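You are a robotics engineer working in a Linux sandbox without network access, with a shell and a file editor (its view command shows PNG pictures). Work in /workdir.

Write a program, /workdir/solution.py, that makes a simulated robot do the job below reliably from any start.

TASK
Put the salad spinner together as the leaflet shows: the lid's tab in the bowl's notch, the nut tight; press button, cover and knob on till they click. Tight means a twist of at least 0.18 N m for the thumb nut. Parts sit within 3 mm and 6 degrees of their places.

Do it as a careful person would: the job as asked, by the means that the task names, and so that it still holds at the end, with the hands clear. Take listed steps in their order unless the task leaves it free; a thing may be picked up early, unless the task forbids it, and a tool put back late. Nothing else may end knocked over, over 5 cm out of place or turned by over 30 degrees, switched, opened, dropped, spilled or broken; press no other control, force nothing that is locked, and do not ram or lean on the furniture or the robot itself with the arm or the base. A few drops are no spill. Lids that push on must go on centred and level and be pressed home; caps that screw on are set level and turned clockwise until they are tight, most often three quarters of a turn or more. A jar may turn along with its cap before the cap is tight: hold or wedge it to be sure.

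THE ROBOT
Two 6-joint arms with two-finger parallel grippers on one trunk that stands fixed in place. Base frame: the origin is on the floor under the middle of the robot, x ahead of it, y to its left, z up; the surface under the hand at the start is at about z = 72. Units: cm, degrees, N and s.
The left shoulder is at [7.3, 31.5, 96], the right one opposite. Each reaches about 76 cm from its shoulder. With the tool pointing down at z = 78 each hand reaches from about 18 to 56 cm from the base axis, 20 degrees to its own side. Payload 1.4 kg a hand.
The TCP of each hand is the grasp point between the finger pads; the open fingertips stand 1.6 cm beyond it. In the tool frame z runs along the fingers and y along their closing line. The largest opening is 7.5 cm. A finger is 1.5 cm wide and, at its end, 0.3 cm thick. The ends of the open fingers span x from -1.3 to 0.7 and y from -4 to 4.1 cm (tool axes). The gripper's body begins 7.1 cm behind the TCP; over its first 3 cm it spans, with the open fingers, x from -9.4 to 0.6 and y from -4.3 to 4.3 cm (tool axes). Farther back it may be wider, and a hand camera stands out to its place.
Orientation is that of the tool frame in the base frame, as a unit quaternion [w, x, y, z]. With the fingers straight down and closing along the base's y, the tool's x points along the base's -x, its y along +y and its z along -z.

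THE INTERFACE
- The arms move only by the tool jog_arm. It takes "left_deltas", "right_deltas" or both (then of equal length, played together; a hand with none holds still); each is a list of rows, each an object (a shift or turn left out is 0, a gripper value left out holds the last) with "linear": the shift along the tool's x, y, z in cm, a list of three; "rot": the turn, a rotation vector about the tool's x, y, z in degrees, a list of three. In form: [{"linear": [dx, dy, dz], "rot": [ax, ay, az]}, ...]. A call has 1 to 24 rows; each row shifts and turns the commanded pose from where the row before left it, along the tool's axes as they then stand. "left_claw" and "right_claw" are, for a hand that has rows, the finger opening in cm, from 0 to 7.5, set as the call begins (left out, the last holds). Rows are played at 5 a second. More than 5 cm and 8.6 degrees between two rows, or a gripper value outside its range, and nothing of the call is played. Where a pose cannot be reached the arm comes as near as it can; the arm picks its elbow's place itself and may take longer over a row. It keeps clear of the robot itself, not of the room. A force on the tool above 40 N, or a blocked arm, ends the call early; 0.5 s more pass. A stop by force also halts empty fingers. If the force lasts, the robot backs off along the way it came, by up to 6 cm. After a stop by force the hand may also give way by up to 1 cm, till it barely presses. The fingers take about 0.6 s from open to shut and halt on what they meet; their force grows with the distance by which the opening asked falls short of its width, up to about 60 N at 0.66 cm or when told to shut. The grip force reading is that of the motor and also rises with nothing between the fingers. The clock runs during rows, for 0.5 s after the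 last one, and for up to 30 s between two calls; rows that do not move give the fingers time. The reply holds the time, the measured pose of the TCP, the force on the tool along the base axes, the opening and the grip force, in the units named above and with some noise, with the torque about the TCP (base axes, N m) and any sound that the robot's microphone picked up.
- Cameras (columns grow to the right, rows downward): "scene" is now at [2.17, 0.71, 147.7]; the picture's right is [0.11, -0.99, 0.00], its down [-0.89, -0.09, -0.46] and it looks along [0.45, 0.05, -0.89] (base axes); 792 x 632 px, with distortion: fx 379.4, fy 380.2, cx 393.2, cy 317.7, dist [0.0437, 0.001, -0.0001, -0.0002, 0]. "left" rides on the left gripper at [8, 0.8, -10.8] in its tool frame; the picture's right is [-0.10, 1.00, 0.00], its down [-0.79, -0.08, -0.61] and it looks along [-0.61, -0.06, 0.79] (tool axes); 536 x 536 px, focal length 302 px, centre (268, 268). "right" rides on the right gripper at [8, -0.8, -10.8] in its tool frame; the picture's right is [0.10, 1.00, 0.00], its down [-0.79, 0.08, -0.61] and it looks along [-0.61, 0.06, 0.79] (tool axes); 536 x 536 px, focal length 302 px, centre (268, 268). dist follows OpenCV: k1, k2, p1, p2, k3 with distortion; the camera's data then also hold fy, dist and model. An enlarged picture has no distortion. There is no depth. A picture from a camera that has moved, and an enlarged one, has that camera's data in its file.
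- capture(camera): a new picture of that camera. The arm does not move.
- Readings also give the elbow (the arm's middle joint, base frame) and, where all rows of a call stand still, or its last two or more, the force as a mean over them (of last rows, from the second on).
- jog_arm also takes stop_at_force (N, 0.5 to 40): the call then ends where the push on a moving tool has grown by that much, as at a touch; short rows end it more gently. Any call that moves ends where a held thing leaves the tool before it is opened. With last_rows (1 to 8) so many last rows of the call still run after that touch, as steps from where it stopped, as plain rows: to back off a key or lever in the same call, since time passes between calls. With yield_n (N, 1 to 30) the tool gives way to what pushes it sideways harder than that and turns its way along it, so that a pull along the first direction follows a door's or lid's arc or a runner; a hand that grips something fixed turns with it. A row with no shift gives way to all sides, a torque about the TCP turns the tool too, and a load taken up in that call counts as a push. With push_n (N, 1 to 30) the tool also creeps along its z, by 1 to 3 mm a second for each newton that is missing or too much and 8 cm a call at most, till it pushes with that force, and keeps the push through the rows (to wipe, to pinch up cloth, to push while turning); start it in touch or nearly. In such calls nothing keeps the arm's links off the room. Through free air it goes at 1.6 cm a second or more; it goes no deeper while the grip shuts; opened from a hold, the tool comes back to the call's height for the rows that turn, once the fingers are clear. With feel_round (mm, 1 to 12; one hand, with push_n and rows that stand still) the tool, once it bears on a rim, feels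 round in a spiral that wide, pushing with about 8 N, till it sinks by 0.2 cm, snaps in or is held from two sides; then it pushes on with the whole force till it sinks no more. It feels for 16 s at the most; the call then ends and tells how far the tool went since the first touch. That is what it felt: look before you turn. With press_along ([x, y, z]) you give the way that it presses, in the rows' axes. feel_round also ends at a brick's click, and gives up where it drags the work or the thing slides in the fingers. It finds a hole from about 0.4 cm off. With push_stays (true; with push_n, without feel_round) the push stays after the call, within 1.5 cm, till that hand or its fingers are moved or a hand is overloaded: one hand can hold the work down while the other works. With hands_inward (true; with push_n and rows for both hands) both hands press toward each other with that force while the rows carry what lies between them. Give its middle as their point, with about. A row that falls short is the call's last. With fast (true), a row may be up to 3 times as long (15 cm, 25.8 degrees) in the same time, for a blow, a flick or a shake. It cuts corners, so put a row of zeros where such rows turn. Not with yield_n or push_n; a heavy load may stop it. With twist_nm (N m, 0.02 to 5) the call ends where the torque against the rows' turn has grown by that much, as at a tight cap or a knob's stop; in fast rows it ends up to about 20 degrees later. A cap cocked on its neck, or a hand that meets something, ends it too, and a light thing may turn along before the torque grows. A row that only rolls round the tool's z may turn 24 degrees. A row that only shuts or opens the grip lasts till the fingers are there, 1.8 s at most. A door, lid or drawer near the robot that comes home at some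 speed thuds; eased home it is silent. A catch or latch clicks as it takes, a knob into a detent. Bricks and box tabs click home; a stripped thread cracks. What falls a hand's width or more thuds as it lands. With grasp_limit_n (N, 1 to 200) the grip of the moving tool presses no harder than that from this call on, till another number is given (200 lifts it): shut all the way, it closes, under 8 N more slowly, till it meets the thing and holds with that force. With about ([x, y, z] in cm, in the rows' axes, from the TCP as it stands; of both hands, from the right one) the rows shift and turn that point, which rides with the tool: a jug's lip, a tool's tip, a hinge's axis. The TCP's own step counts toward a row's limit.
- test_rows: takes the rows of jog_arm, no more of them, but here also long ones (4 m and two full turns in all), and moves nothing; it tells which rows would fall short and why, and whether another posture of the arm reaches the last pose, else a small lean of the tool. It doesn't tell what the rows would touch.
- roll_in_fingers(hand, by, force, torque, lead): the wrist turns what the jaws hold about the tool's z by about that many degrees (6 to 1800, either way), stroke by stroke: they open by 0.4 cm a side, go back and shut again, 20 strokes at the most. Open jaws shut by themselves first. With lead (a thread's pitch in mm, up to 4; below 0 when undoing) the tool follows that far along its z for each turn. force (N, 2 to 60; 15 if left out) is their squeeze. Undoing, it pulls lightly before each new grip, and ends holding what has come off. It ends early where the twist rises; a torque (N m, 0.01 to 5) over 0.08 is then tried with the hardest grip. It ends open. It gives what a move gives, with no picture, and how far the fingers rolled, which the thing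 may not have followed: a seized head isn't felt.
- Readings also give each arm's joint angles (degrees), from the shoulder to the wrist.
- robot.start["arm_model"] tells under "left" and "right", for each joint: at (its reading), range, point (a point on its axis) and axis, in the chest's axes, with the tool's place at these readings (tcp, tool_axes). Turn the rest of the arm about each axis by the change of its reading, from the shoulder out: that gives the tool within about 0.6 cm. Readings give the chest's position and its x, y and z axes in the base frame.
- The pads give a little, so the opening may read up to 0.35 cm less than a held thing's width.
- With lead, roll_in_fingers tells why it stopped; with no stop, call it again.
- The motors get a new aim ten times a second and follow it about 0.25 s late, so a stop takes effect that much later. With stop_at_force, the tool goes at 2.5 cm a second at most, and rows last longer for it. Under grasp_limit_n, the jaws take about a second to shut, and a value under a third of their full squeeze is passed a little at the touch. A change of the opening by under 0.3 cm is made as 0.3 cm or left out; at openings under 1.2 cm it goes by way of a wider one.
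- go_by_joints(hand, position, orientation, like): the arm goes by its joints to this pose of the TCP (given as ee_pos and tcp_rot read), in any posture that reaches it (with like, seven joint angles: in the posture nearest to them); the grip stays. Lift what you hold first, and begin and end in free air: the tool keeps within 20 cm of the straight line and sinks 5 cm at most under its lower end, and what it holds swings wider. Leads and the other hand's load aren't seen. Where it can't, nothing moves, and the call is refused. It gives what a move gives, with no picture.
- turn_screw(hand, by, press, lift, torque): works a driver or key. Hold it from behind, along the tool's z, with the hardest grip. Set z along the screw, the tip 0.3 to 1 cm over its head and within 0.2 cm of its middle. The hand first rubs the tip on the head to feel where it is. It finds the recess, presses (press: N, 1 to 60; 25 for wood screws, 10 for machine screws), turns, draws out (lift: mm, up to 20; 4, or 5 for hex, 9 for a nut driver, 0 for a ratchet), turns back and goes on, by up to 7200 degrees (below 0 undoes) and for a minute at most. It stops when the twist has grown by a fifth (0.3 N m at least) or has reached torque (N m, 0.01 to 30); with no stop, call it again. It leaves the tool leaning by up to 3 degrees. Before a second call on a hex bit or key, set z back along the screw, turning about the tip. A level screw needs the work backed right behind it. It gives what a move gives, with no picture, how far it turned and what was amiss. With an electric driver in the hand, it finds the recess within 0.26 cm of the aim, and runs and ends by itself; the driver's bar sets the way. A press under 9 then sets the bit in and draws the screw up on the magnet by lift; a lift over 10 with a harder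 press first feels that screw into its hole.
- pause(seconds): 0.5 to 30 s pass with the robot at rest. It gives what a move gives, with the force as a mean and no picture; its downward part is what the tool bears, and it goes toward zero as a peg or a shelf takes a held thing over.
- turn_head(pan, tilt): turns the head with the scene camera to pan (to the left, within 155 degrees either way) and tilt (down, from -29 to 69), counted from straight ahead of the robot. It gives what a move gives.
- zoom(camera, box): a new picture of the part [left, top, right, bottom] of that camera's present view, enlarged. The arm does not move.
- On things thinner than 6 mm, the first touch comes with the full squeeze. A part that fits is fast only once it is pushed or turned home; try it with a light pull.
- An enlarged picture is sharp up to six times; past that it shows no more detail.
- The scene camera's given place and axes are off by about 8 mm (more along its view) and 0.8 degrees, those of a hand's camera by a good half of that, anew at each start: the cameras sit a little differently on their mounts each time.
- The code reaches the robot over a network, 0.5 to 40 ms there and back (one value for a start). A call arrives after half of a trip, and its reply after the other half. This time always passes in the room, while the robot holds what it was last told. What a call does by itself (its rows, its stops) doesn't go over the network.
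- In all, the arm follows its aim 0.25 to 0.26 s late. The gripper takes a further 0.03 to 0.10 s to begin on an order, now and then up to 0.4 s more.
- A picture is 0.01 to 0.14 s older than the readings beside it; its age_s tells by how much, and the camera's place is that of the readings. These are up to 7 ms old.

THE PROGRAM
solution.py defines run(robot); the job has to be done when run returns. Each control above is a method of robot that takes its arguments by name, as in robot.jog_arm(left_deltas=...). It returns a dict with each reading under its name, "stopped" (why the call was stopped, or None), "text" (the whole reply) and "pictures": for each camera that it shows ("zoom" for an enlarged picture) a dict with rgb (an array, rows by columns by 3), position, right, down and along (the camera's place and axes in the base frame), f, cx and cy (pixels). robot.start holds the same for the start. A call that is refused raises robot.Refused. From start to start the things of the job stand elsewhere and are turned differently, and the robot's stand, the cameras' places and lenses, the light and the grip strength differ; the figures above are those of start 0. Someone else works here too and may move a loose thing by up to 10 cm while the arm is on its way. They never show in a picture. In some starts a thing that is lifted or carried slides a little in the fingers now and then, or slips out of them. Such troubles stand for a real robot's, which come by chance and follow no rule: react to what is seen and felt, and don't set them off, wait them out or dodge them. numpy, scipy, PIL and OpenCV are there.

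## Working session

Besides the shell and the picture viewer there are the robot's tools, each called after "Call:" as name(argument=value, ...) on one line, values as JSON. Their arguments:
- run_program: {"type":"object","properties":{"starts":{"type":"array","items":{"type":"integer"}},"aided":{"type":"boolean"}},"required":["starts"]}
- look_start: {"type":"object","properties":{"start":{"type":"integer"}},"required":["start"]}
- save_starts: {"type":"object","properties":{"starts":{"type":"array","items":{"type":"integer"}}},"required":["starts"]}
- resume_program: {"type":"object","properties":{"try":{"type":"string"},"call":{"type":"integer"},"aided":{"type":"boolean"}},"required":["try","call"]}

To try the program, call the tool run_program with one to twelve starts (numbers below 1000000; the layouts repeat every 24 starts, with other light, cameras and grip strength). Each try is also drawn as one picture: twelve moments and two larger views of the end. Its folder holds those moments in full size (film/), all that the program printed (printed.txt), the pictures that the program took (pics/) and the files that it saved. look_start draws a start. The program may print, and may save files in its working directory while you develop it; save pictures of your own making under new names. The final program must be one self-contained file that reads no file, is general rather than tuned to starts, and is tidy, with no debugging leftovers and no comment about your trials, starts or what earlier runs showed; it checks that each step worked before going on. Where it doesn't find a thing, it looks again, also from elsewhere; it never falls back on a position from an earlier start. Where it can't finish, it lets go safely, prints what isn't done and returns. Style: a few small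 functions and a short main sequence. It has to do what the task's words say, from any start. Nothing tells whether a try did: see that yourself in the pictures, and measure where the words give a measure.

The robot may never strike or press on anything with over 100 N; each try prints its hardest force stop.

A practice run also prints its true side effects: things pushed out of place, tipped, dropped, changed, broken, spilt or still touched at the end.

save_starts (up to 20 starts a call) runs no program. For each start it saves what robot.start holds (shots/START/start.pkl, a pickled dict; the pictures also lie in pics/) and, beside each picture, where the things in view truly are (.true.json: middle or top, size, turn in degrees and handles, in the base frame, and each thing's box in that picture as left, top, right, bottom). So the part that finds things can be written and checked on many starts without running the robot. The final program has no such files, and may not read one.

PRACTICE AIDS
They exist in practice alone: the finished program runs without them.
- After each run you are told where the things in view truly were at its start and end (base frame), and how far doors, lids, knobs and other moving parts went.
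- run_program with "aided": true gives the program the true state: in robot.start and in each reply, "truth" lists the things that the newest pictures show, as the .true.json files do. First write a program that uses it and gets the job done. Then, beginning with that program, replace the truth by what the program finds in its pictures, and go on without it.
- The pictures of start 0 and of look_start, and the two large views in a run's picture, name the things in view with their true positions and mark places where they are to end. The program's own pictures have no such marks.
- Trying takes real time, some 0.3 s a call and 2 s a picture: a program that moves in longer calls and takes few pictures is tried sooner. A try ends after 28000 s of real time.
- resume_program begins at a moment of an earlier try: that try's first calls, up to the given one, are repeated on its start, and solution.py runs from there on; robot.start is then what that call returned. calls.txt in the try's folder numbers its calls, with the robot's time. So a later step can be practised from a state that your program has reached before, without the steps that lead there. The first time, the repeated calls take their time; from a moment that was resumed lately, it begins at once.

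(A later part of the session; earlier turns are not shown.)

View /workdir/v/a.png

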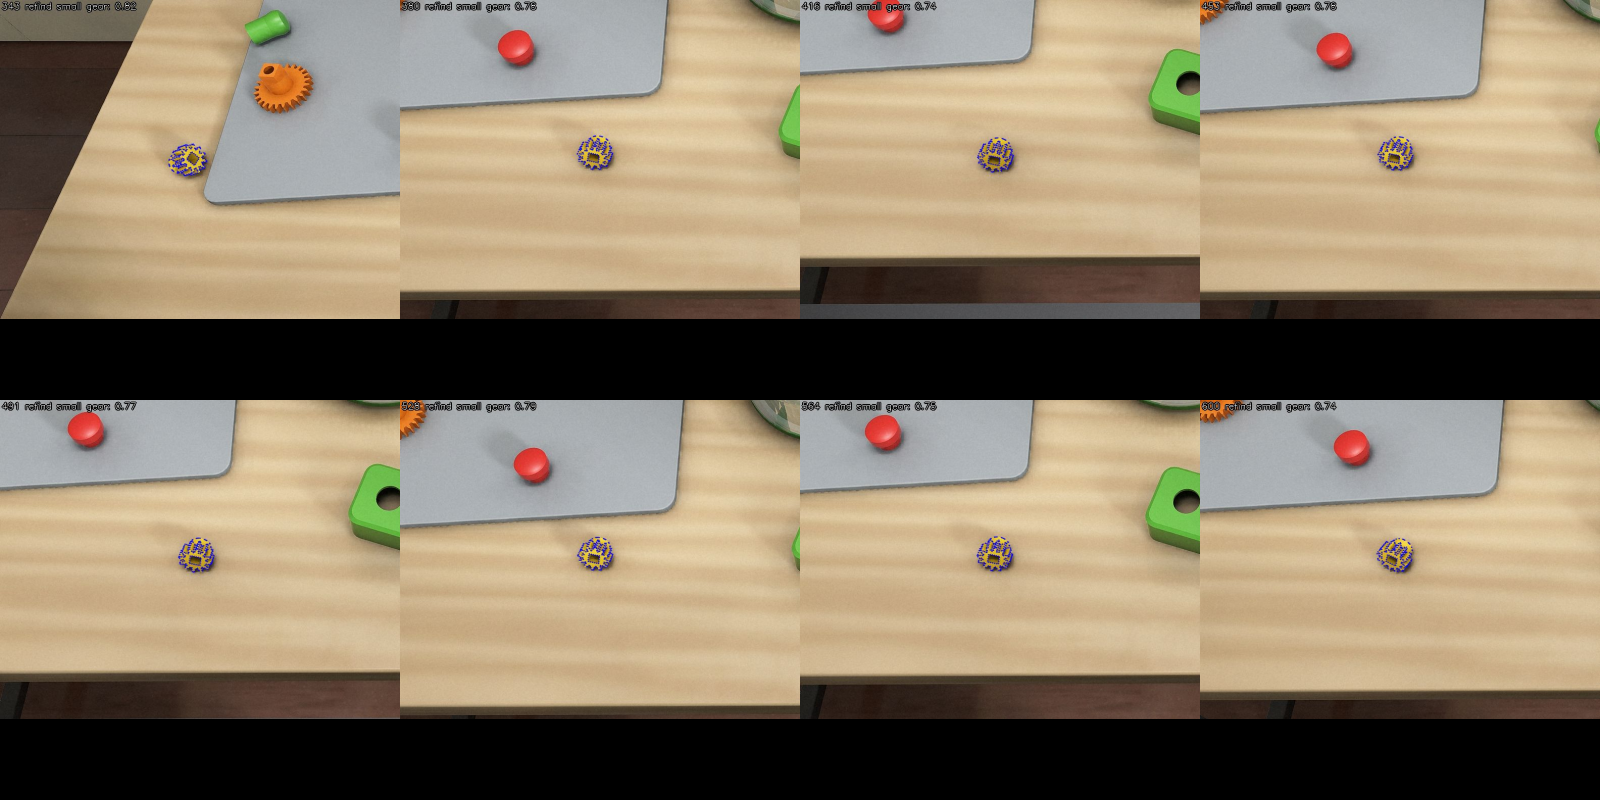

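```bash
cd /workdir && wc -l src/*.py && ls
```

```text
   304 src/arm.py
   123 src/debug.py
    13 src/exp1.py
    32 src/exp2.py
    12 src/exp3.py
    25 src/exp4.py
    16 src/exp5.py
    11 src/exp_a.py
    22 src/exp_base.py
    30 src/exp_ins.py
    11 src/exp_put.py
    12 src/exp_t.py
   588 src/job.py
   100 src/kin.py
    68 src/models.py
    26 src/params.py
    88 src/parts.py
   167 src/plan.py
   120 src/survey.py
   240 src/vis.py
  2008 total
an1.py
an10.py
an2.py
an20.py
an21.py
an22.py
an23.py
an24.py
an25.py
an26.py
an27.py
an28.py
an3.py
an30.py
an31.py
an32.py
an33.py
an34.py
an35.py
an36.py
an37.py
an38.py
an39.py
an4.py
an40.py
an41.py
an5.py
an6.py
an7.py
an8.py
an9.py
build.py
calib.py
calib2.py
calib3.py
calib_f.py
dev.py
e50.py
e51.py
e52.py
e53.py
ed.py
lg.sh
mont.py
mv.py
pics
plot.py
runs
shots
show.py
sm.sh
solution.py
src
src_ctx3
src_ctx6
src_ctx7
src_ctx8
start0
v
```

```bash
cd /workdir && cat src/job.py
```

```text
# ---------------------------------------------------------------- the job

STAND = Shape(prism(oblong(50, 96), 74, 96, at=(-7, 0)))
FOUND = 0.68
# The reading of the torque includes up to 0.2 N m of the joints' friction.
TIGHT = 0.42
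# Till the nut holds it down, the crank tips by its own weight.
TIPPED = [rise(0.67 * share) @ turn(y=17 * share) for share in (0, 0.5, 1)]
# Once pressed on, these count as pieces of the lid's shape.
ON_LID = ('button', 'cover')
TABLE_CORNERS = (28, 64, TABLE), (28, -64, TABLE), (80, 0, TABLE)


class Failure(Exception):
    pass


def twin(part, T, like):
    """Of the poses that look the same as T, the one nearest to another."""
    spin = -yaw_of(inv(like) @ T)
    return T @ turn(z=part.period * round(spin / part.period) if part.period else spin)


def astray(T, seat):
    """How far a pose is from a seat: across and up in cm, and its tilt."""
    offset = inv(seat) @ T
    return np.array([np.linalg.norm(offset[:2, 3]), abs(offset[2, 3]), tilt(offset)])


def grounded(view, part, T, floor):
    """A small part's distance is told better by the table under it than by its size."""
    ray = unit(apply(T, part.shape.middle) - view.eye)
    return T if part.big else pose(ray * (floor - apply(T, part.shape.points)[:, 2].min()) / ray[2]) @ T


class Job:
    def __init__(self, robot):
        self.robot, self.head = robot, None
        self.arms = [Arm(robot, side) for side in SIDE]
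        self.parts = make_parts()
        self.bowl, self.lid = self.parts['bowl'], self.parts['lid']
        self.bowl.placed = True
        dbg_begin(self)

    def others(self, part):
        return [other for other in self.parts.values() if other is not part and other.pose is not None]

    def blockers(self, part):
        """What may hide some of the part: not the clear bowl, nor what lies under it or has become a piece of the lid."""
        skipped = [self.bowl] + [other for other in self.others(part) if other.placed and (other.name in ON_LID or other.big and part.big and part.placed)]
        near = [(other.shape, other.pose) for other in self.others(part) if other not in skipped and
                np.linalg.norm(other.pose[:2, 3] - part.pose[:2, 3]) < other.shape.radius + part.shape.radius + 6]
        return near + [arm.blocker() for arm in self.arms if not arm.parked]

    def top(self):
        """The uppermost big part of the spinner so far."""
        return [part for part in self.parts.values() if part.big and part.placed][-1]

    # ------------------------------------------------------------ getting to know the scene

    def floor(self, view, spot):
        """The height of what the view shows at a spot: the lid, or else the table."""
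        if self.lid.placed:
            height = self.lid.pose[2, 3]
            if np.linalg.norm(view.at_height(view.project(spot)[0], height + 1)[:2] - self.lid.pose[:2, 3]) < 10:
                return height
        return TABLE + 0.4

    def viewpoints(self):
        """The scene camera, twice, and then the hand cameras over the table."""
        yield from (self.head, self.head)
        for arm in self.arms:
            for x, y, heading, lean in ((42, 22, -20, 0), (30, 36, 10, -20), (30, 10, -30, -20), (42, 40, 30, 0)):
                self.travel(arm, hand_pose((x, y * SIDE[arm.side], 98), heading * SIDE[arm.side], lean))
                yield arm
            self.park(arm)

    def find(self, part, floors=None, doubt=(0.5, 15)):
        """Look for the part on the whole table."""
        for eye in self.viewpoints():
            wide = eye.look(TABLE_CORNERS, 0)
            for spot in blobs(wide, part, self.others(part))[:8]:
                view, floor = eye.look([spot], part.shape.radius + 4), self.floor(wide, spot)
                score, T = locate(view, part, spot, floors or (floor,), doubt)
                dbg('  find', part.name, spot, score, dbg_pose(T))
                dbg_view('find %s: %.2f' % (part.name, score), view, [(part.shape, T)])
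                if score > FOUND:
                    part.pose = grounded(view, part, T, floor)
                    return eye is self.head or self.park(eye)
        raise Failure('the %s is nowhere to be seen' % part.name)

    def refind(self, part):
        """Look for the part where it was last seen, and else everywhere."""
        view = self.head.look([apply(part.pose, part.shape.middle)], part.shape.radius + 4)
        score, T = match(view, part, [part.pose], 2.0, (0.5, 8), self.blockers(part))
        dbg('  refind', part.name, score, dbg_pose(T))
        dbg_view('refind %s: %.2f' % (part.name, score), view, [(part.shape, T)])
        floor = apply(part.pose, part.shape.points)[:, 2].min()
        if score > FOUND:
            part.pose = grounded(view, part, T, floor if floor > 77 else TABLE + 0.4)
        else:
            self.find(part)

    def survey(self):
        for arm in self.arms:
            self.park(arm)
        self.head = Head(self.robot)
        big = [self.parts[name] for name in ('basket', 'drive plate', 'lid')]
        for part in big:
            self.find(part, (71.5, 73, 74.5), (2, 10))
        eye, up = self.head.pose[:3, 3], unit(np.median([part.pose[:3, 2] for part in big], axis=0))
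        level = pose(eye, rot(np.degrees(np.cross(up, UP)))) @ pose(-eye)
        level = rise(BOARD - np.median([(level @ part.pose)[2, 3] for part in big] - np.array([0, 1.02, 1.12]))) @ level
        for thing in big + [self.head]:
            thing.pose = level @ thing.pose
        self.find(self.bowl, (TABLE,), (0.15, 0.3))
        for part in sorted(self.parts.values(), key=lambda part: -part.shape.radius):
            if not part.big:
                self.find(part)

    def calibrate(self, arm):
        """Find the hand camera's place from the fingers that it shows, and the arm's offsets from the bowl. Gives whether that went well."""
        arm.offsets, arm.doubt, before = np.zeros(9), arm.DOUBT, self.bowl.pose
        way = before[:2, 3] - [6, 30 * SIDE[arm.side]]
        heading, best, tips = np.degrees(np.arctan2(way[1], way[0])), 0, fingertips(7.5)
        for back, height, lean, swing in ((10, 22, 10, 0), (4, 20, 25, 15), (2, 18, 35, -15)):
            self.travel(arm, arm.within(hand_pose(before[:3, 3] + np.r_[-back * unit(way), height], heading + swing, lean), -35))
            view = arm.look(apply(arm.pose, tips.points), 1.5)
            score, T = search(view, tips, [arm.pose], 1.5, doubt=(0.5, 0.3))[0]
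            dbg('  lens', score, twist(np.eye(4), inv(arm.pose) @ T))
            dbg_view('lens: %.2f' % score, view, [(tips, T)])
            if score > best:
                best, arm.lens = score, inv(T) @ arm.pose @ arm.lens
            view = arm.look(apply(self.bowl.pose, self.bowl.shape.points), 5)
            score, T = search(view, self.bowl.shape, [self.bowl.pose], 5, blockers=[arm.blocker()], doubt=(3, 8))[0]
            score, T = polish(view, self.bowl.shape, T, [arm.blocker()], (2, 5))
            dbg('  bowl', score, dbg_pose(T))
            dbg_view('bowl: %.2f' % score, view, [(self.bowl.shape, T)], [arm.blocker()])
            if score > 0.5:
                arm.learn(T, self.bowl.pose)
        self.park(arm)
        self.track()
        return arm.offsets.any() and astray(self.bowl.pose, before)[0] < 0.5

    def track(self):
        """Follow the spinner if it has been shifted or turned."""
        top = self.top()
        for slack, sweep in ((1.0, 20), (12.0, 90)):
            guesses = [top.pose @ turn(z=a) for a in (range(-sweep, sweep + 1, 5) if top is self.lid else [0])]
            view = self.head.look(apply(top.pose, top.shape.points), slack + 1.5)
            score, T = match(view, top, guesses, slack, (1, 1, 0.03, 0.3, 0.3, 4), self.blockers(top) if slack < 2 else (), top.name != 'lid')
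            dbg('  track', top.name, score, twist(top.pose, twin(top, T, top.pose)))
            dbg_view('track %s: %.2f' % (top.name, score), view, [(top.shape, T)], self.blockers(top))
            if score > 0.5:
                spin = wrap(yaw_of(inv(top.pose) @ T), top.period or 1)
                shift = pose([*T[:2, 3], 0]) @ turn(z=spin * (top is self.lid)) @ pose([*-top.pose[:2, 3], 0])
                for part in self.parts.values():
                    part.pose = shift @ part.pose if part.placed else part.pose
                if top is not self.lid:
                    top.pose = top.pose @ turn(z=spin)
                    self.bowl.pose = mark_turn(view, self.bowl.pose, sweep)
                    dbg('  mark', dbg_pose(self.bowl.pose))
                return self.parts['crank'].placed and self.track_crank(view, self.parts['crank'])

    def track_crank(self, view, crank):
        """The crank may turn along with the nut, and it rises as the nut comes down."""
        hub = self.parts['large gear'].pose @ pose(crank.seat)
        guesses = [hub @ turn(z=a) @ T for a in range(0, 360, 10) for T in TIPPED]
        score, T = match(view, crank, guesses, 0.5, (0.2, 5), self.blockers(crank))
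        dbg('  crank', score, dbg_pose(T), astray(T, hub))
        if score > 0.5:
            crank.pose = T if tilt(T) > 3 else hub @ turn(z=yaw_of(inv(hub) @ T))

    # ------------------------------------------------------------ moving about

    def travel(self, arm, target):
        """Up, in front of the leaflet, across and down."""
        points = hand_points(7.5)
        if arm.load:
            points = np.r_[points, np.pad(apply(arm.held, arm.load.shape.points), ((0, 0), (0, 1)))]
        top = max((apply(part.pose, part.shape.points)[:, 2].max() for part in self.others(arm.load)), default=90)

        def raised(T):
            return arm.within(rise(max(0, top + 3 - (apply(T, points[:, :3])[:, 2] - points[:, 3] / 2).min())) @ T, -52)

        def drawn(T):
            return pose([min(0, 67 - apply(T, points[:, :3])[:, 0].max()), 0, 0]) @ raised(T)

        ends = np.clip(arm.joints(np.array([drawn(arm.pose), drawn(target)])), LOW, HIGH)
        across = [drawn(arm.place(q)) for q in np.linspace(*ends, 2 + int(np.ptp(ends, axis=0).max() / 25))]
        near = np.linalg.norm((target - arm.pose)[:2, 3]) < 3
        arm.go(*([] if near else [raised(arm.pose), *across, raised(target)]), target)

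    def park(self, arm):
        arm.unpin()
        self.travel(arm, arm.place(np.array([50 * SIDE[arm.side], 0, 0, -10, 0, 0])))
        arm.parked = True

    def seats(self, part):
        """The poses in which the part may go on: gears in mesh, the crank pointing outward."""
        def spin(name):
            return yaw_of(inv(self.bowl.pose) @ self.parts[name].pose)

        spins = np.arange(0.0, 360, 30 if part.name == 'drive plate' else part.period or 15)
        if part.name == 'large gear':
            spins -= wrap(spin('small gear'), 30) / 2
        if part.name == 'crank':
            spins -= 90 * round(spin('large gear') / 90)
        return [self.parts[part.mate].pose @ pose(part.seat) @ turn(z=a) for a in spins]

    def seat(self, part, like):
        return min(self.seats(part), key=lambda T: abs(yaw_of(inv(like) @ T)))

    def spots(self, part):
        return free_spots(self.head.look(TABLE_CORNERS, 0), part, self.others(part))

    def plan(self, part):
        obstacles = [(other.shape, other.pose, 0.5 if other.name in ('bowl', 'basket') else None) for other in self.others(part)]
        planner = Planner(self.arms, part, self.seats(part), obstacles + [(STAND, np.eye(4), None)], self.head.pose[:3, 3])
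        move = planner.direct(part.pose)
        if not part.big and (not move or move.cost > 3):
            move = planner.detour(part.pose, self.spots(part), move.cost if move else 20) or move
        if not move:
            raise Failure('the %s is out of reach' % part.name)
        dbg('  plan', part.name, move.arm.side, 'home' if move.home else 'to ' + dbg_pose(move.goal), 'cost', move.cost, 'q', move.arm.joints(part.pose @ move.grip), move.arm.joints(move.goal @ move.grip), 'grip', move.grip[:3, 3])
        return move

    # ------------------------------------------------------------ taking

    def sight(self, arm, part, slack):
        """Refine the pose of a part on the table with the hand camera."""
        view = arm.look(apply(part.pose, part.shape.points), slack + 0.5)
        blockers = self.blockers(part)
        score, T = match(view, part, [part.pose], slack, (slack / 2, 8), blockers)
        dbg('  sight', part.name, score, dbg_pose(T), twist(part.pose, twin(part, T, part.pose)))
        dbg_view('sight %s: %.2f' % (part.name, score), view, [(part.shape, T)], blockers)
        if score < 0.5:
            raise Mishap('it is not where it was')
        part.pose = twin(part, T, part.pose)

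    def take(self, part, move):
        arm = move.arm
        arm.grip(7.5)
        self.travel(arm, rise(6) @ part.pose @ move.grip)
        self.sight(arm, part, 2.5)
        arm.grip(move.width + 1.8)
        arm.go(rise(2.5) @ part.pose @ move.grip)
        self.sight(arm, part, 0.8)
        arm.settle(rise(2.0) @ part.pose @ move.grip, [0.2, 0.15, 0.5, 2, 2, 2], tries=3)
        arm.slide(rise(0.3) @ part.pose @ move.grip)
        self.sight(arm, part, 0.4)
        arm.settle(part.pose @ move.grip, [0.15, 0.12, 0.1, 2.5, 2.5, 2.5], tries=4)
        dbg('  at grip', arm.error(part.pose @ move.grip))
        arm.relax()
        arm.grip(0)
        dbg('  gripped', arm.opening, 'want', move.width, arm.error(part.pose @ move.grip))
        if not move.gripping():
            raise Mishap('the fingers missed it')
        arm.move, arm.load, arm.held, arm.clicked, move.start = move, part, inv(arm.pose) @ part.pose, False, part.pose
        arm.go(rise(4) @ arm.pose)
        if not part.big:
            self.gauge(arm, arm.look(apply(arm.pose @ arm.held, part.shape.points), 1.1), True)

    def gauge(self, arm, view, wide):
        """Measure how the part sits in the fingers."""
        part = arm.load
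        guess = part.pose = arm.pose @ arm.held
        blockers = self.blockers(part)
        score, T = fit(view, part.shape, guess, blockers, (6, 3, 1.5), (0.05, 2))
        if wide or score < 0.85 * arm.clarity:
            score, T = max((score, T), match(view, part, [guess], 0.8, (0.4, 8), blockers, False), key=first)
            arm.clarity = score if wide else max(score, 0.93 * arm.clarity)
        dbg('  held', score, twist(guess, twin(part, T, guess)), 'opening', arm.opening)
        dbg_view('load %s: %.2f' % (part.name, score), view, [(part.shape, T)], blockers, only=wide or score < 0.45)
        if score < 0.45:
            raise Mishap('it has slipped')
        part.pose = twin(part, T, guess)
        arm.held = inv(arm.pose) @ part.pose

    # ------------------------------------------------------------ placing

    def watch_big(self, arm, wide):
        """Measure a big part in the hand with the scene camera."""
        part, guess = arm.load, arm.pose @ arm.held
        view, blockers = self.head.look(apply(guess, part.shape.points), 1.5), [arm.blocker(0.5)]
        score, T = fit(view, part.shape, guess, blockers, (20, 12, 6, 3, 1.8), (0.5, 2))
        if wide or score < 0.85 * arm.clarity:
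            score, T = max((score, T), match(view, part, [guess], 2.5, (1.0, 6), blockers, False), key=first)
            arm.clarity = score
        T = twin(part, T, guess)
        dbg('  watch', part.name, score, dbg_pose(T), twist(guess, T))
        dbg_view('watch %s: %.2f' % (part.name, score), view, [(part.shape, T)], blockers)
        if score < 0.4:
            raise Mishap('it has slipped')
        arm.pin(pose(guess[:3, 3]), pose(T[:3, 3]))
        arm.held = inv(arm.pose) @ T

    def register(self, arm, part, wide):
        """Measure the hand against the lid, or close to the knob against the crank, in a picture of the part. Gives that picture."""
        mark = self.parts['crank'] if part.name == 'knob' and not wide else self.lid
        view = arm.look(apply(part.pose, part.shape.points), 20 if wide else 3.5 if mark is self.lid else 5)
        shape, blockers = mark.shape, self.blockers(mark)
        score, T = fit(view, shape, mark.pose, blockers, (12, 6, 3, 1.5), (0.5, 2) if wide else (0.2, 0.25))
        if wide or score < 0.5:
            score, T = max([(score, T)] + search(view, shape, [mark.pose], 2.5, None, blockers, doubt=(1, 3)), key=first)
            score, T = polish(view, shape, T, blockers, (0.5, 2))
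        dbg('  lid', score, twist(mark.pose, T))
        if score < 0.4:
            dbg_view('lost lid: %.2f' % score, view, [(shape, T)], blockers)
            raise Mishap('the %s is out of sight' % mark.name)
        arm.pin(T, mark.pose)
        return view.moved(mark.pose @ inv(T))

    def watch_small(self, arm, wide):
        """Measure the hand against the lid, and the part in the hand, in one picture."""
        part, mate = arm.load, self.parts[arm.load.mate]
        part.pose = arm.pose @ arm.held
        view = self.register(arm, part, wide)
        if not wide:
            self.gauge(arm, view, False)
        if wide and mate.name == 'crank':
            score, T = fit(view, mate.shape, mate.pose, self.blockers(mate), (12, 6, 3, 1.5), (0.2, 3))
            dbg('  mate', score, twist(mate.pose, T))
            mate.pose = T if score > 0.45 else mate.pose
        dbg_view('held %s' % part.name, view, [(part.shape, arm.pose @ arm.held)] + self.blockers(part)[:-1], [arm.blocker()])

    def watch(self, move, wide=False):
        """Where the held part is from its seat, in the arm's axes."""
        arm = move.arm
        (self.watch_big if arm.load.big else self.watch_small)(arm, wide)
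        arm.load.pose = arm.pose @ arm.held
        move.goal = self.seat(arm.load, move.goal)
        return -arm.error(move.goal @ inv(arm.held), arm.held[:3, 3])

    def over(self, move, height, outward=0.0, aside=0.0, spin=0.0):
        """The tool pose that holds the part over its seat, with the elbow as it will be at the seat."""
        arm = move.arm
        q = np.clip(arm.joints(move.goal @ turn(z=spin) @ inv(arm.held)), STEADY, HIGH)
        T = arm.place(arm.lifted(q, arm.held[:3, 3], height))
        return pose(move.goal[:3, 3] + rot([0, 0, q[0]]) @ [outward, aside, height] - apply(T, arm.held[:3, 3])) @ T

    def align(self, move, height, tolerance, aside, spin):
        """Hold the part a little over the height, so that the shoulder's arc brings it down just inward of its place."""
        arm, point = move.arm, move.arm.held[:3, 3]
        limits = np.array([max(tolerance, 0.08), tolerance, max(tolerance, 0.2), *[1.2 if arm.load.shape.radius > 4 else 2.5] * 2, np.clip(2 * arm.load.play, 0.6, 1.2) if arm.load.period else 8])
        arm.slide(self.over(move, height + 0.55, spin=spin), point, free=False)
        slope = np.divide(*arm.jacobian(point)[[0, 2], 1])
        for _ in range(9):
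            self.watch(move)
            target = self.over(move, height + 0.35, 0.35 * slope - 0.04, aside, spin)
            miss = arm.error(target, point)
            miss[0] -= slope * miss[2]
            dbg('  align', -miss)
            if np.all(np.abs(miss) < 1.3 * limits) or not arm.nudge(target, limits, point):
                break
        if np.linalg.norm(miss[:2]) > tolerance + 0.6:
            raise Mishap('the hand cannot hold it over its place')
        return 0.35 - miss[2]

    def sink(self, move, height):
        """Lower the part to this height over its seat, if it goes easily."""
        arm, point = move.arm, move.arm.held[:3, 3]
        for _ in range(4):
            excess = -arm.error(self.over(move, height), point)[2]
            if excess > 0.1:
                arm.step(arm.lifted(arm.q, point, -min(excess + 0.1, 1)) - arm.q, free=False)
        return self.watch(move)

    def enter(self, move, height, tolerance):
        """Sink the part well past the height where it meets its mate."""
        arm, past = move.arm, max(height - 0.75, move.arm.load.drop)
        for aside, spin in zip((0, 0, 1, -1, 0, 0, 2, -2, 0, 0, 1, -1), (0, 0, 1, -1, 2, -2, 0, 0, 3, -3, 4, -4)):
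            gap = self.align(move, height, tolerance, 0.04 * aside, spin * arm.load.play)
            arm.peck(gap, gap + min(0.4, height - past), arm.held[:3, 3])
            after = self.sink(move, past)
            dbg('  PECK', arm.load.name, height, 'to', after)
            if after[2] < past + 0.2 and np.linalg.norm(after[:2]) < tolerance + 0.35:
                return True
        return False

    def put(self, part, move):
        arm = move.arm
        self.travel(arm, self.over(move, part.gates[0][0] + 1.5))
        self.watch(move, wide=True)
        arm.settle(self.over(move, part.gates[0][0] + 1.2), (0.3, 0.3, 0.4, 0.6, 0.6, 0.6), arm.held[:3, 3], 3)
        for height, tolerance in part.gates:
            if not self.enter(move, height, tolerance):
                raise Mishap('it would not go on')
        after = self.sink(move, part.drop - 0.3)
        dbg('  down', after)
        dbg_checkpoint(self, 'down ' + part.name, move)
        if part.name in ('button', 'cover', 'knob'):
            self.press(move)
        part.fast = arm.clicked or part.name == 'nut'
        self.let_go(arm, 0.4 if part.name == 'basket' else 1.0)
        part.pose = move.goal
        self.inspect(part, move)

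    def press(self, move):
        arm, rest = move.arm, move.arm.q
        for force in (3, 6, 9, 12, 15, 18, 21, 24, 27):
            if arm.clicked:
                break
            arm.send(arm.bearing(rest, force, arm.held[:3, 3]))
            dbg('  press', force, DBG['moves'][-1]['ft_force'], DBG['moves'][-1]['moment'], 'dq', arm.q - rest)
        arm.send(arm.bearing(rest, 2, arm.held[:3, 3]))
        if not arm.clicked:
            raise Mishap('it did not click')

    def see_nut(self, arm, nut, view):
        """Find the nut on the axle, and take the hand's bearings from it. Gives how far it is over its seat."""
        score, T = match(view, nut, [nut.pose], 1.0, (0.5, 0.5), [arm.blocker()])
        dbg('  nut', score, (T - nut.pose)[:3, 3], 'height', T[2, 3] - self.seats(nut)[0][2, 3] + THREAD)
        dbg_view('nut: %.2f' % score, view, [(nut.shape, T)], [arm.blocker()])
        if score < 0.5:
            raise Mishap('it is out of sight')
        nut.pose = pose([*nut.pose[:2, 3], T[2, 3]])
        arm.pin(pose(T[:3, 3]), nut.pose)
        return T[2, 3] - self.seats(nut)[0][2, 3] + THREAD

    def stroke(self, arm, helper, nut):
        """Turn the open hand back, grip the nut and turn it. Gives whether it got tight."""
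        path = arm.arc(apply(nut.pose, 0.85 * UP))
        arm.go(*map(arm.place, path[:np.abs(path - arm.q)[:, 5].argmin() + 1:9][::-1]))
        self.see_nut(arm, nut, arm.look(apply(nut.pose, nut.shape.points), 1.5))
        path = arm.arc(apply(nut.pose, 0.85 * UP))
        arm.settle(arm.place(path[0]), (0.2, 0.12, 0.2, 3, 3, 3), TIP, 4)
        arm.relax()
        dbg('     at', len(path), arm.error(arm.place(path[0]), TIP)[:3], 'shim', apply(arm.shim, nut.pose[:3, 3]) - nut.pose[:3, 3])
        if np.abs(arm.error(arm.place(path[0]), TIP)[:3]).max() > 0.35:
            return False
        arm.grip(0, 200)
        tight = 2.2 < arm.opening < 2.62 and arm.screw(path, TIGHT, helper)
        dbg_truth('nut', 'bowl', 'crank arm')
        arm.relax()
        arm.grip(4.2)
        return tight

    def hold_down(self, arm):
        """Bear on the lid with the shut fingers, clear of the button, so that the bowl stays where it is."""
        spot = self.lid.pose @ hand_pose((-7.2, -3.2, 0), 10, 55) @ pose(-TIP)
        arm.grip(0)
        self.travel(arm, rise(6) @ spot)
        self.register(arm, self.lid, True)
        arm.slide(rise(1.2) @ spot, TIP)
        arm.touch_down(rise(-1.5) @ spot)
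        rest = arm.q
        dbg('  touched', arm.error(spot, TIP))
        for force in (5, 10, 15):
            arm.send(arm.bearing(rest, force, TIP))
            dbg('  hold', force, DBG['moves'][-1]['ft_force'], arm.error(spot, TIP))

    def tighten(self, nut):
        """Turn the nut till the twist stops it; at the next call, see that it is down. Gives whether it is."""
        helper, arm = self.arms
        if not nut.tight:
            self.hold_down(helper)
        path = arm.arc(apply(nut.pose, 3.5 * UP))
        arm.grip(4.2)
        self.travel(arm, arm.place(path[len(path) // 2]))
        self.register(arm, nut, True)
        height = self.see_nut(arm, nut, self.register(arm, nut, False))
        if nut.tight:
            nut.tight = height < 0.15
            return nut.tight
        arm.slide(rise(-2.65) @ arm.pose, TIP)
        nut.tight = any(self.stroke(arm, helper, nut) for _ in range(40))
        return False

    def lay(self, part, arm, goal):
        """Set the held part down on the table."""
        self.travel(arm, rise(2.5) @ goal @ inv(arm.held))
        arm.touch_down(rise(-2.5) @ goal @ inv(arm.held))
        part.pose = arm.pose @ arm.held
        dbg('  laid', dbg_pose(part.pose), 'lowest', apply(part.pose, part.shape.points)[:, 2].min())
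        self.let_go(arm, 1.2)

    def let_go(self, arm, spread):
        arm.relax()
        arm.grip(arm.opening + spread)
        arm.held = arm.load = None
        arm.slide(rise(2.5) @ arm.pose, free=False)

    def inspect(self, part, move):
        """Check that the part sits on its seat."""
        if part.big:
            self.park(move.arm)
            view, blockers = self.head.look(apply(part.pose, part.shape.points), 1.5), self.blockers(part)
        else:
            view, blockers = self.register(move.arm, part, False), self.blockers(part)
        places = [move.goal @ T for T in (TIPPED if part.name == 'crank' else [turn()])]
        score, T = match(view, part, places, 1.0, (0.5, 5), blockers, part.big)
        part.pose = min(places, key=lambda place: astray(T, place)[2])
        dbg('  INSPECT', part.name, score, dbg_pose(T), astray(T, part.pose), 'yaw', wrap(yaw_of(inv(move.goal) @ T), part.period or 1))
        dbg_view('inspect %s: %.2f' % (part.name, score), view, [(part.shape, T)], blockers)
        dbg_truth(part.name)
        if score < 0.4 or np.any(astray(T, part.pose) > ((0.6, 0.15, 0.8) if part.big else (0.3, 0.25, 8))):
            part.pose = T
            raise Mishap('it does not sit right')
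        part.placed = True
        if part.name in ('small gear', 'large gear'):
            part.pose = part.pose @ turn(z=wrap(yaw_of(inv(part.pose) @ T), part.period))

    def clear(self, arm):
        """Put back what the hand still holds, and park it."""
        part, move = arm.load, arm.move
        if part:
            part.fast = arm.clicked or part.name == 'nut' and np.all(astray(arm.pose @ arm.held, move.goal) < (0.4, 0.3, 10))
        if part and move.gripping() and not part.fast:
            arm.unpin()
            self.lay(part, arm, move.start if move.start[2, 3] < 78 else resting(part, turn(), *self.spots(part)[0][:2], BOARD))
        elif part or arm.shut:
            self.let_go(arm, 1.2)
        self.park(arm)

    def clear_hands(self):
        for arm in self.arms * 3:
            try:
                arm.parked or self.clear(arm)
            except Mishap as mishap:
                print('while clearing the hands:', mishap)
                dbg('  MISHAP clearing', str(mishap))

    def mount(self, part):
        """Move the part to its seat, or else to where it can be taken better. Gives whether it is on."""
        self.refind(part)
        if part.fast and astray(part.pose, self.seats(part)[0])[0] < 1:
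            part.pose, part.placed = self.seat(part, part.pose), True
            return True
        move = self.plan(part)
        try:
            self.take(part, move)
            dbg_checkpoint(self, 'held ' + part.name, move)
            if move.home:
                self.put(part, move)
            else:
                self.lay(part, move.arm, move.goal)
        except Mishap:
            part.shun(move.grip)
            raise
        return part.placed

    def persist(self, step, thing):
        """Repeat a step till it is done, with the hands cleared after each go."""
        for _ in range(8):
            done = False
            try:
                self.track()
                done = step(thing)
            except Mishap as mishap:
                print('%s: %s; trying again' % (thing.name, mishap))
                dbg('  MISHAP', thing.name, str(mishap))
            self.clear_hands()
            if done:
                return
        raise Failure('no way was found to %s the %s' % (step.__name__, thing.name))

    def assemble(self):
        for part in self.parts.values():
            if not part.placed:
                self.persist(self.mount, part)
                dbg_checkpoint(self, part.name)
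            if part.name in ON_LID:
                self.lid.shape = Shape(*self.lid.shape.lofts, *[piece + part.seat for piece in part.shape.lofts])
            if part.name == 'nut' and not part.tight:
                self.persist(self.tighten, part)
                dbg_checkpoint(self, 'tight')

    def report(self):
        left = [part.name for part in self.parts.values() if not part.placed] + ['tightening the nut'] * (not self.parts['nut'].tight)
        print('Not done: ' + ', '.join(left) if left else 'The spinner is together.')


def run(robot):
    job = Job(robot)
    try:
        job.survey()
        for arm in job.arms:
            job.persist(job.calibrate, arm)
        dbg_checkpoint(job, 'survey')
        job.assemble()
    except (Failure, Mishap, robot.Refused) as trouble:
        print('Stopped:', trouble)
        dbg('  STOPPED', str(trouble))
        job.clear_hands()
    job.report()
```

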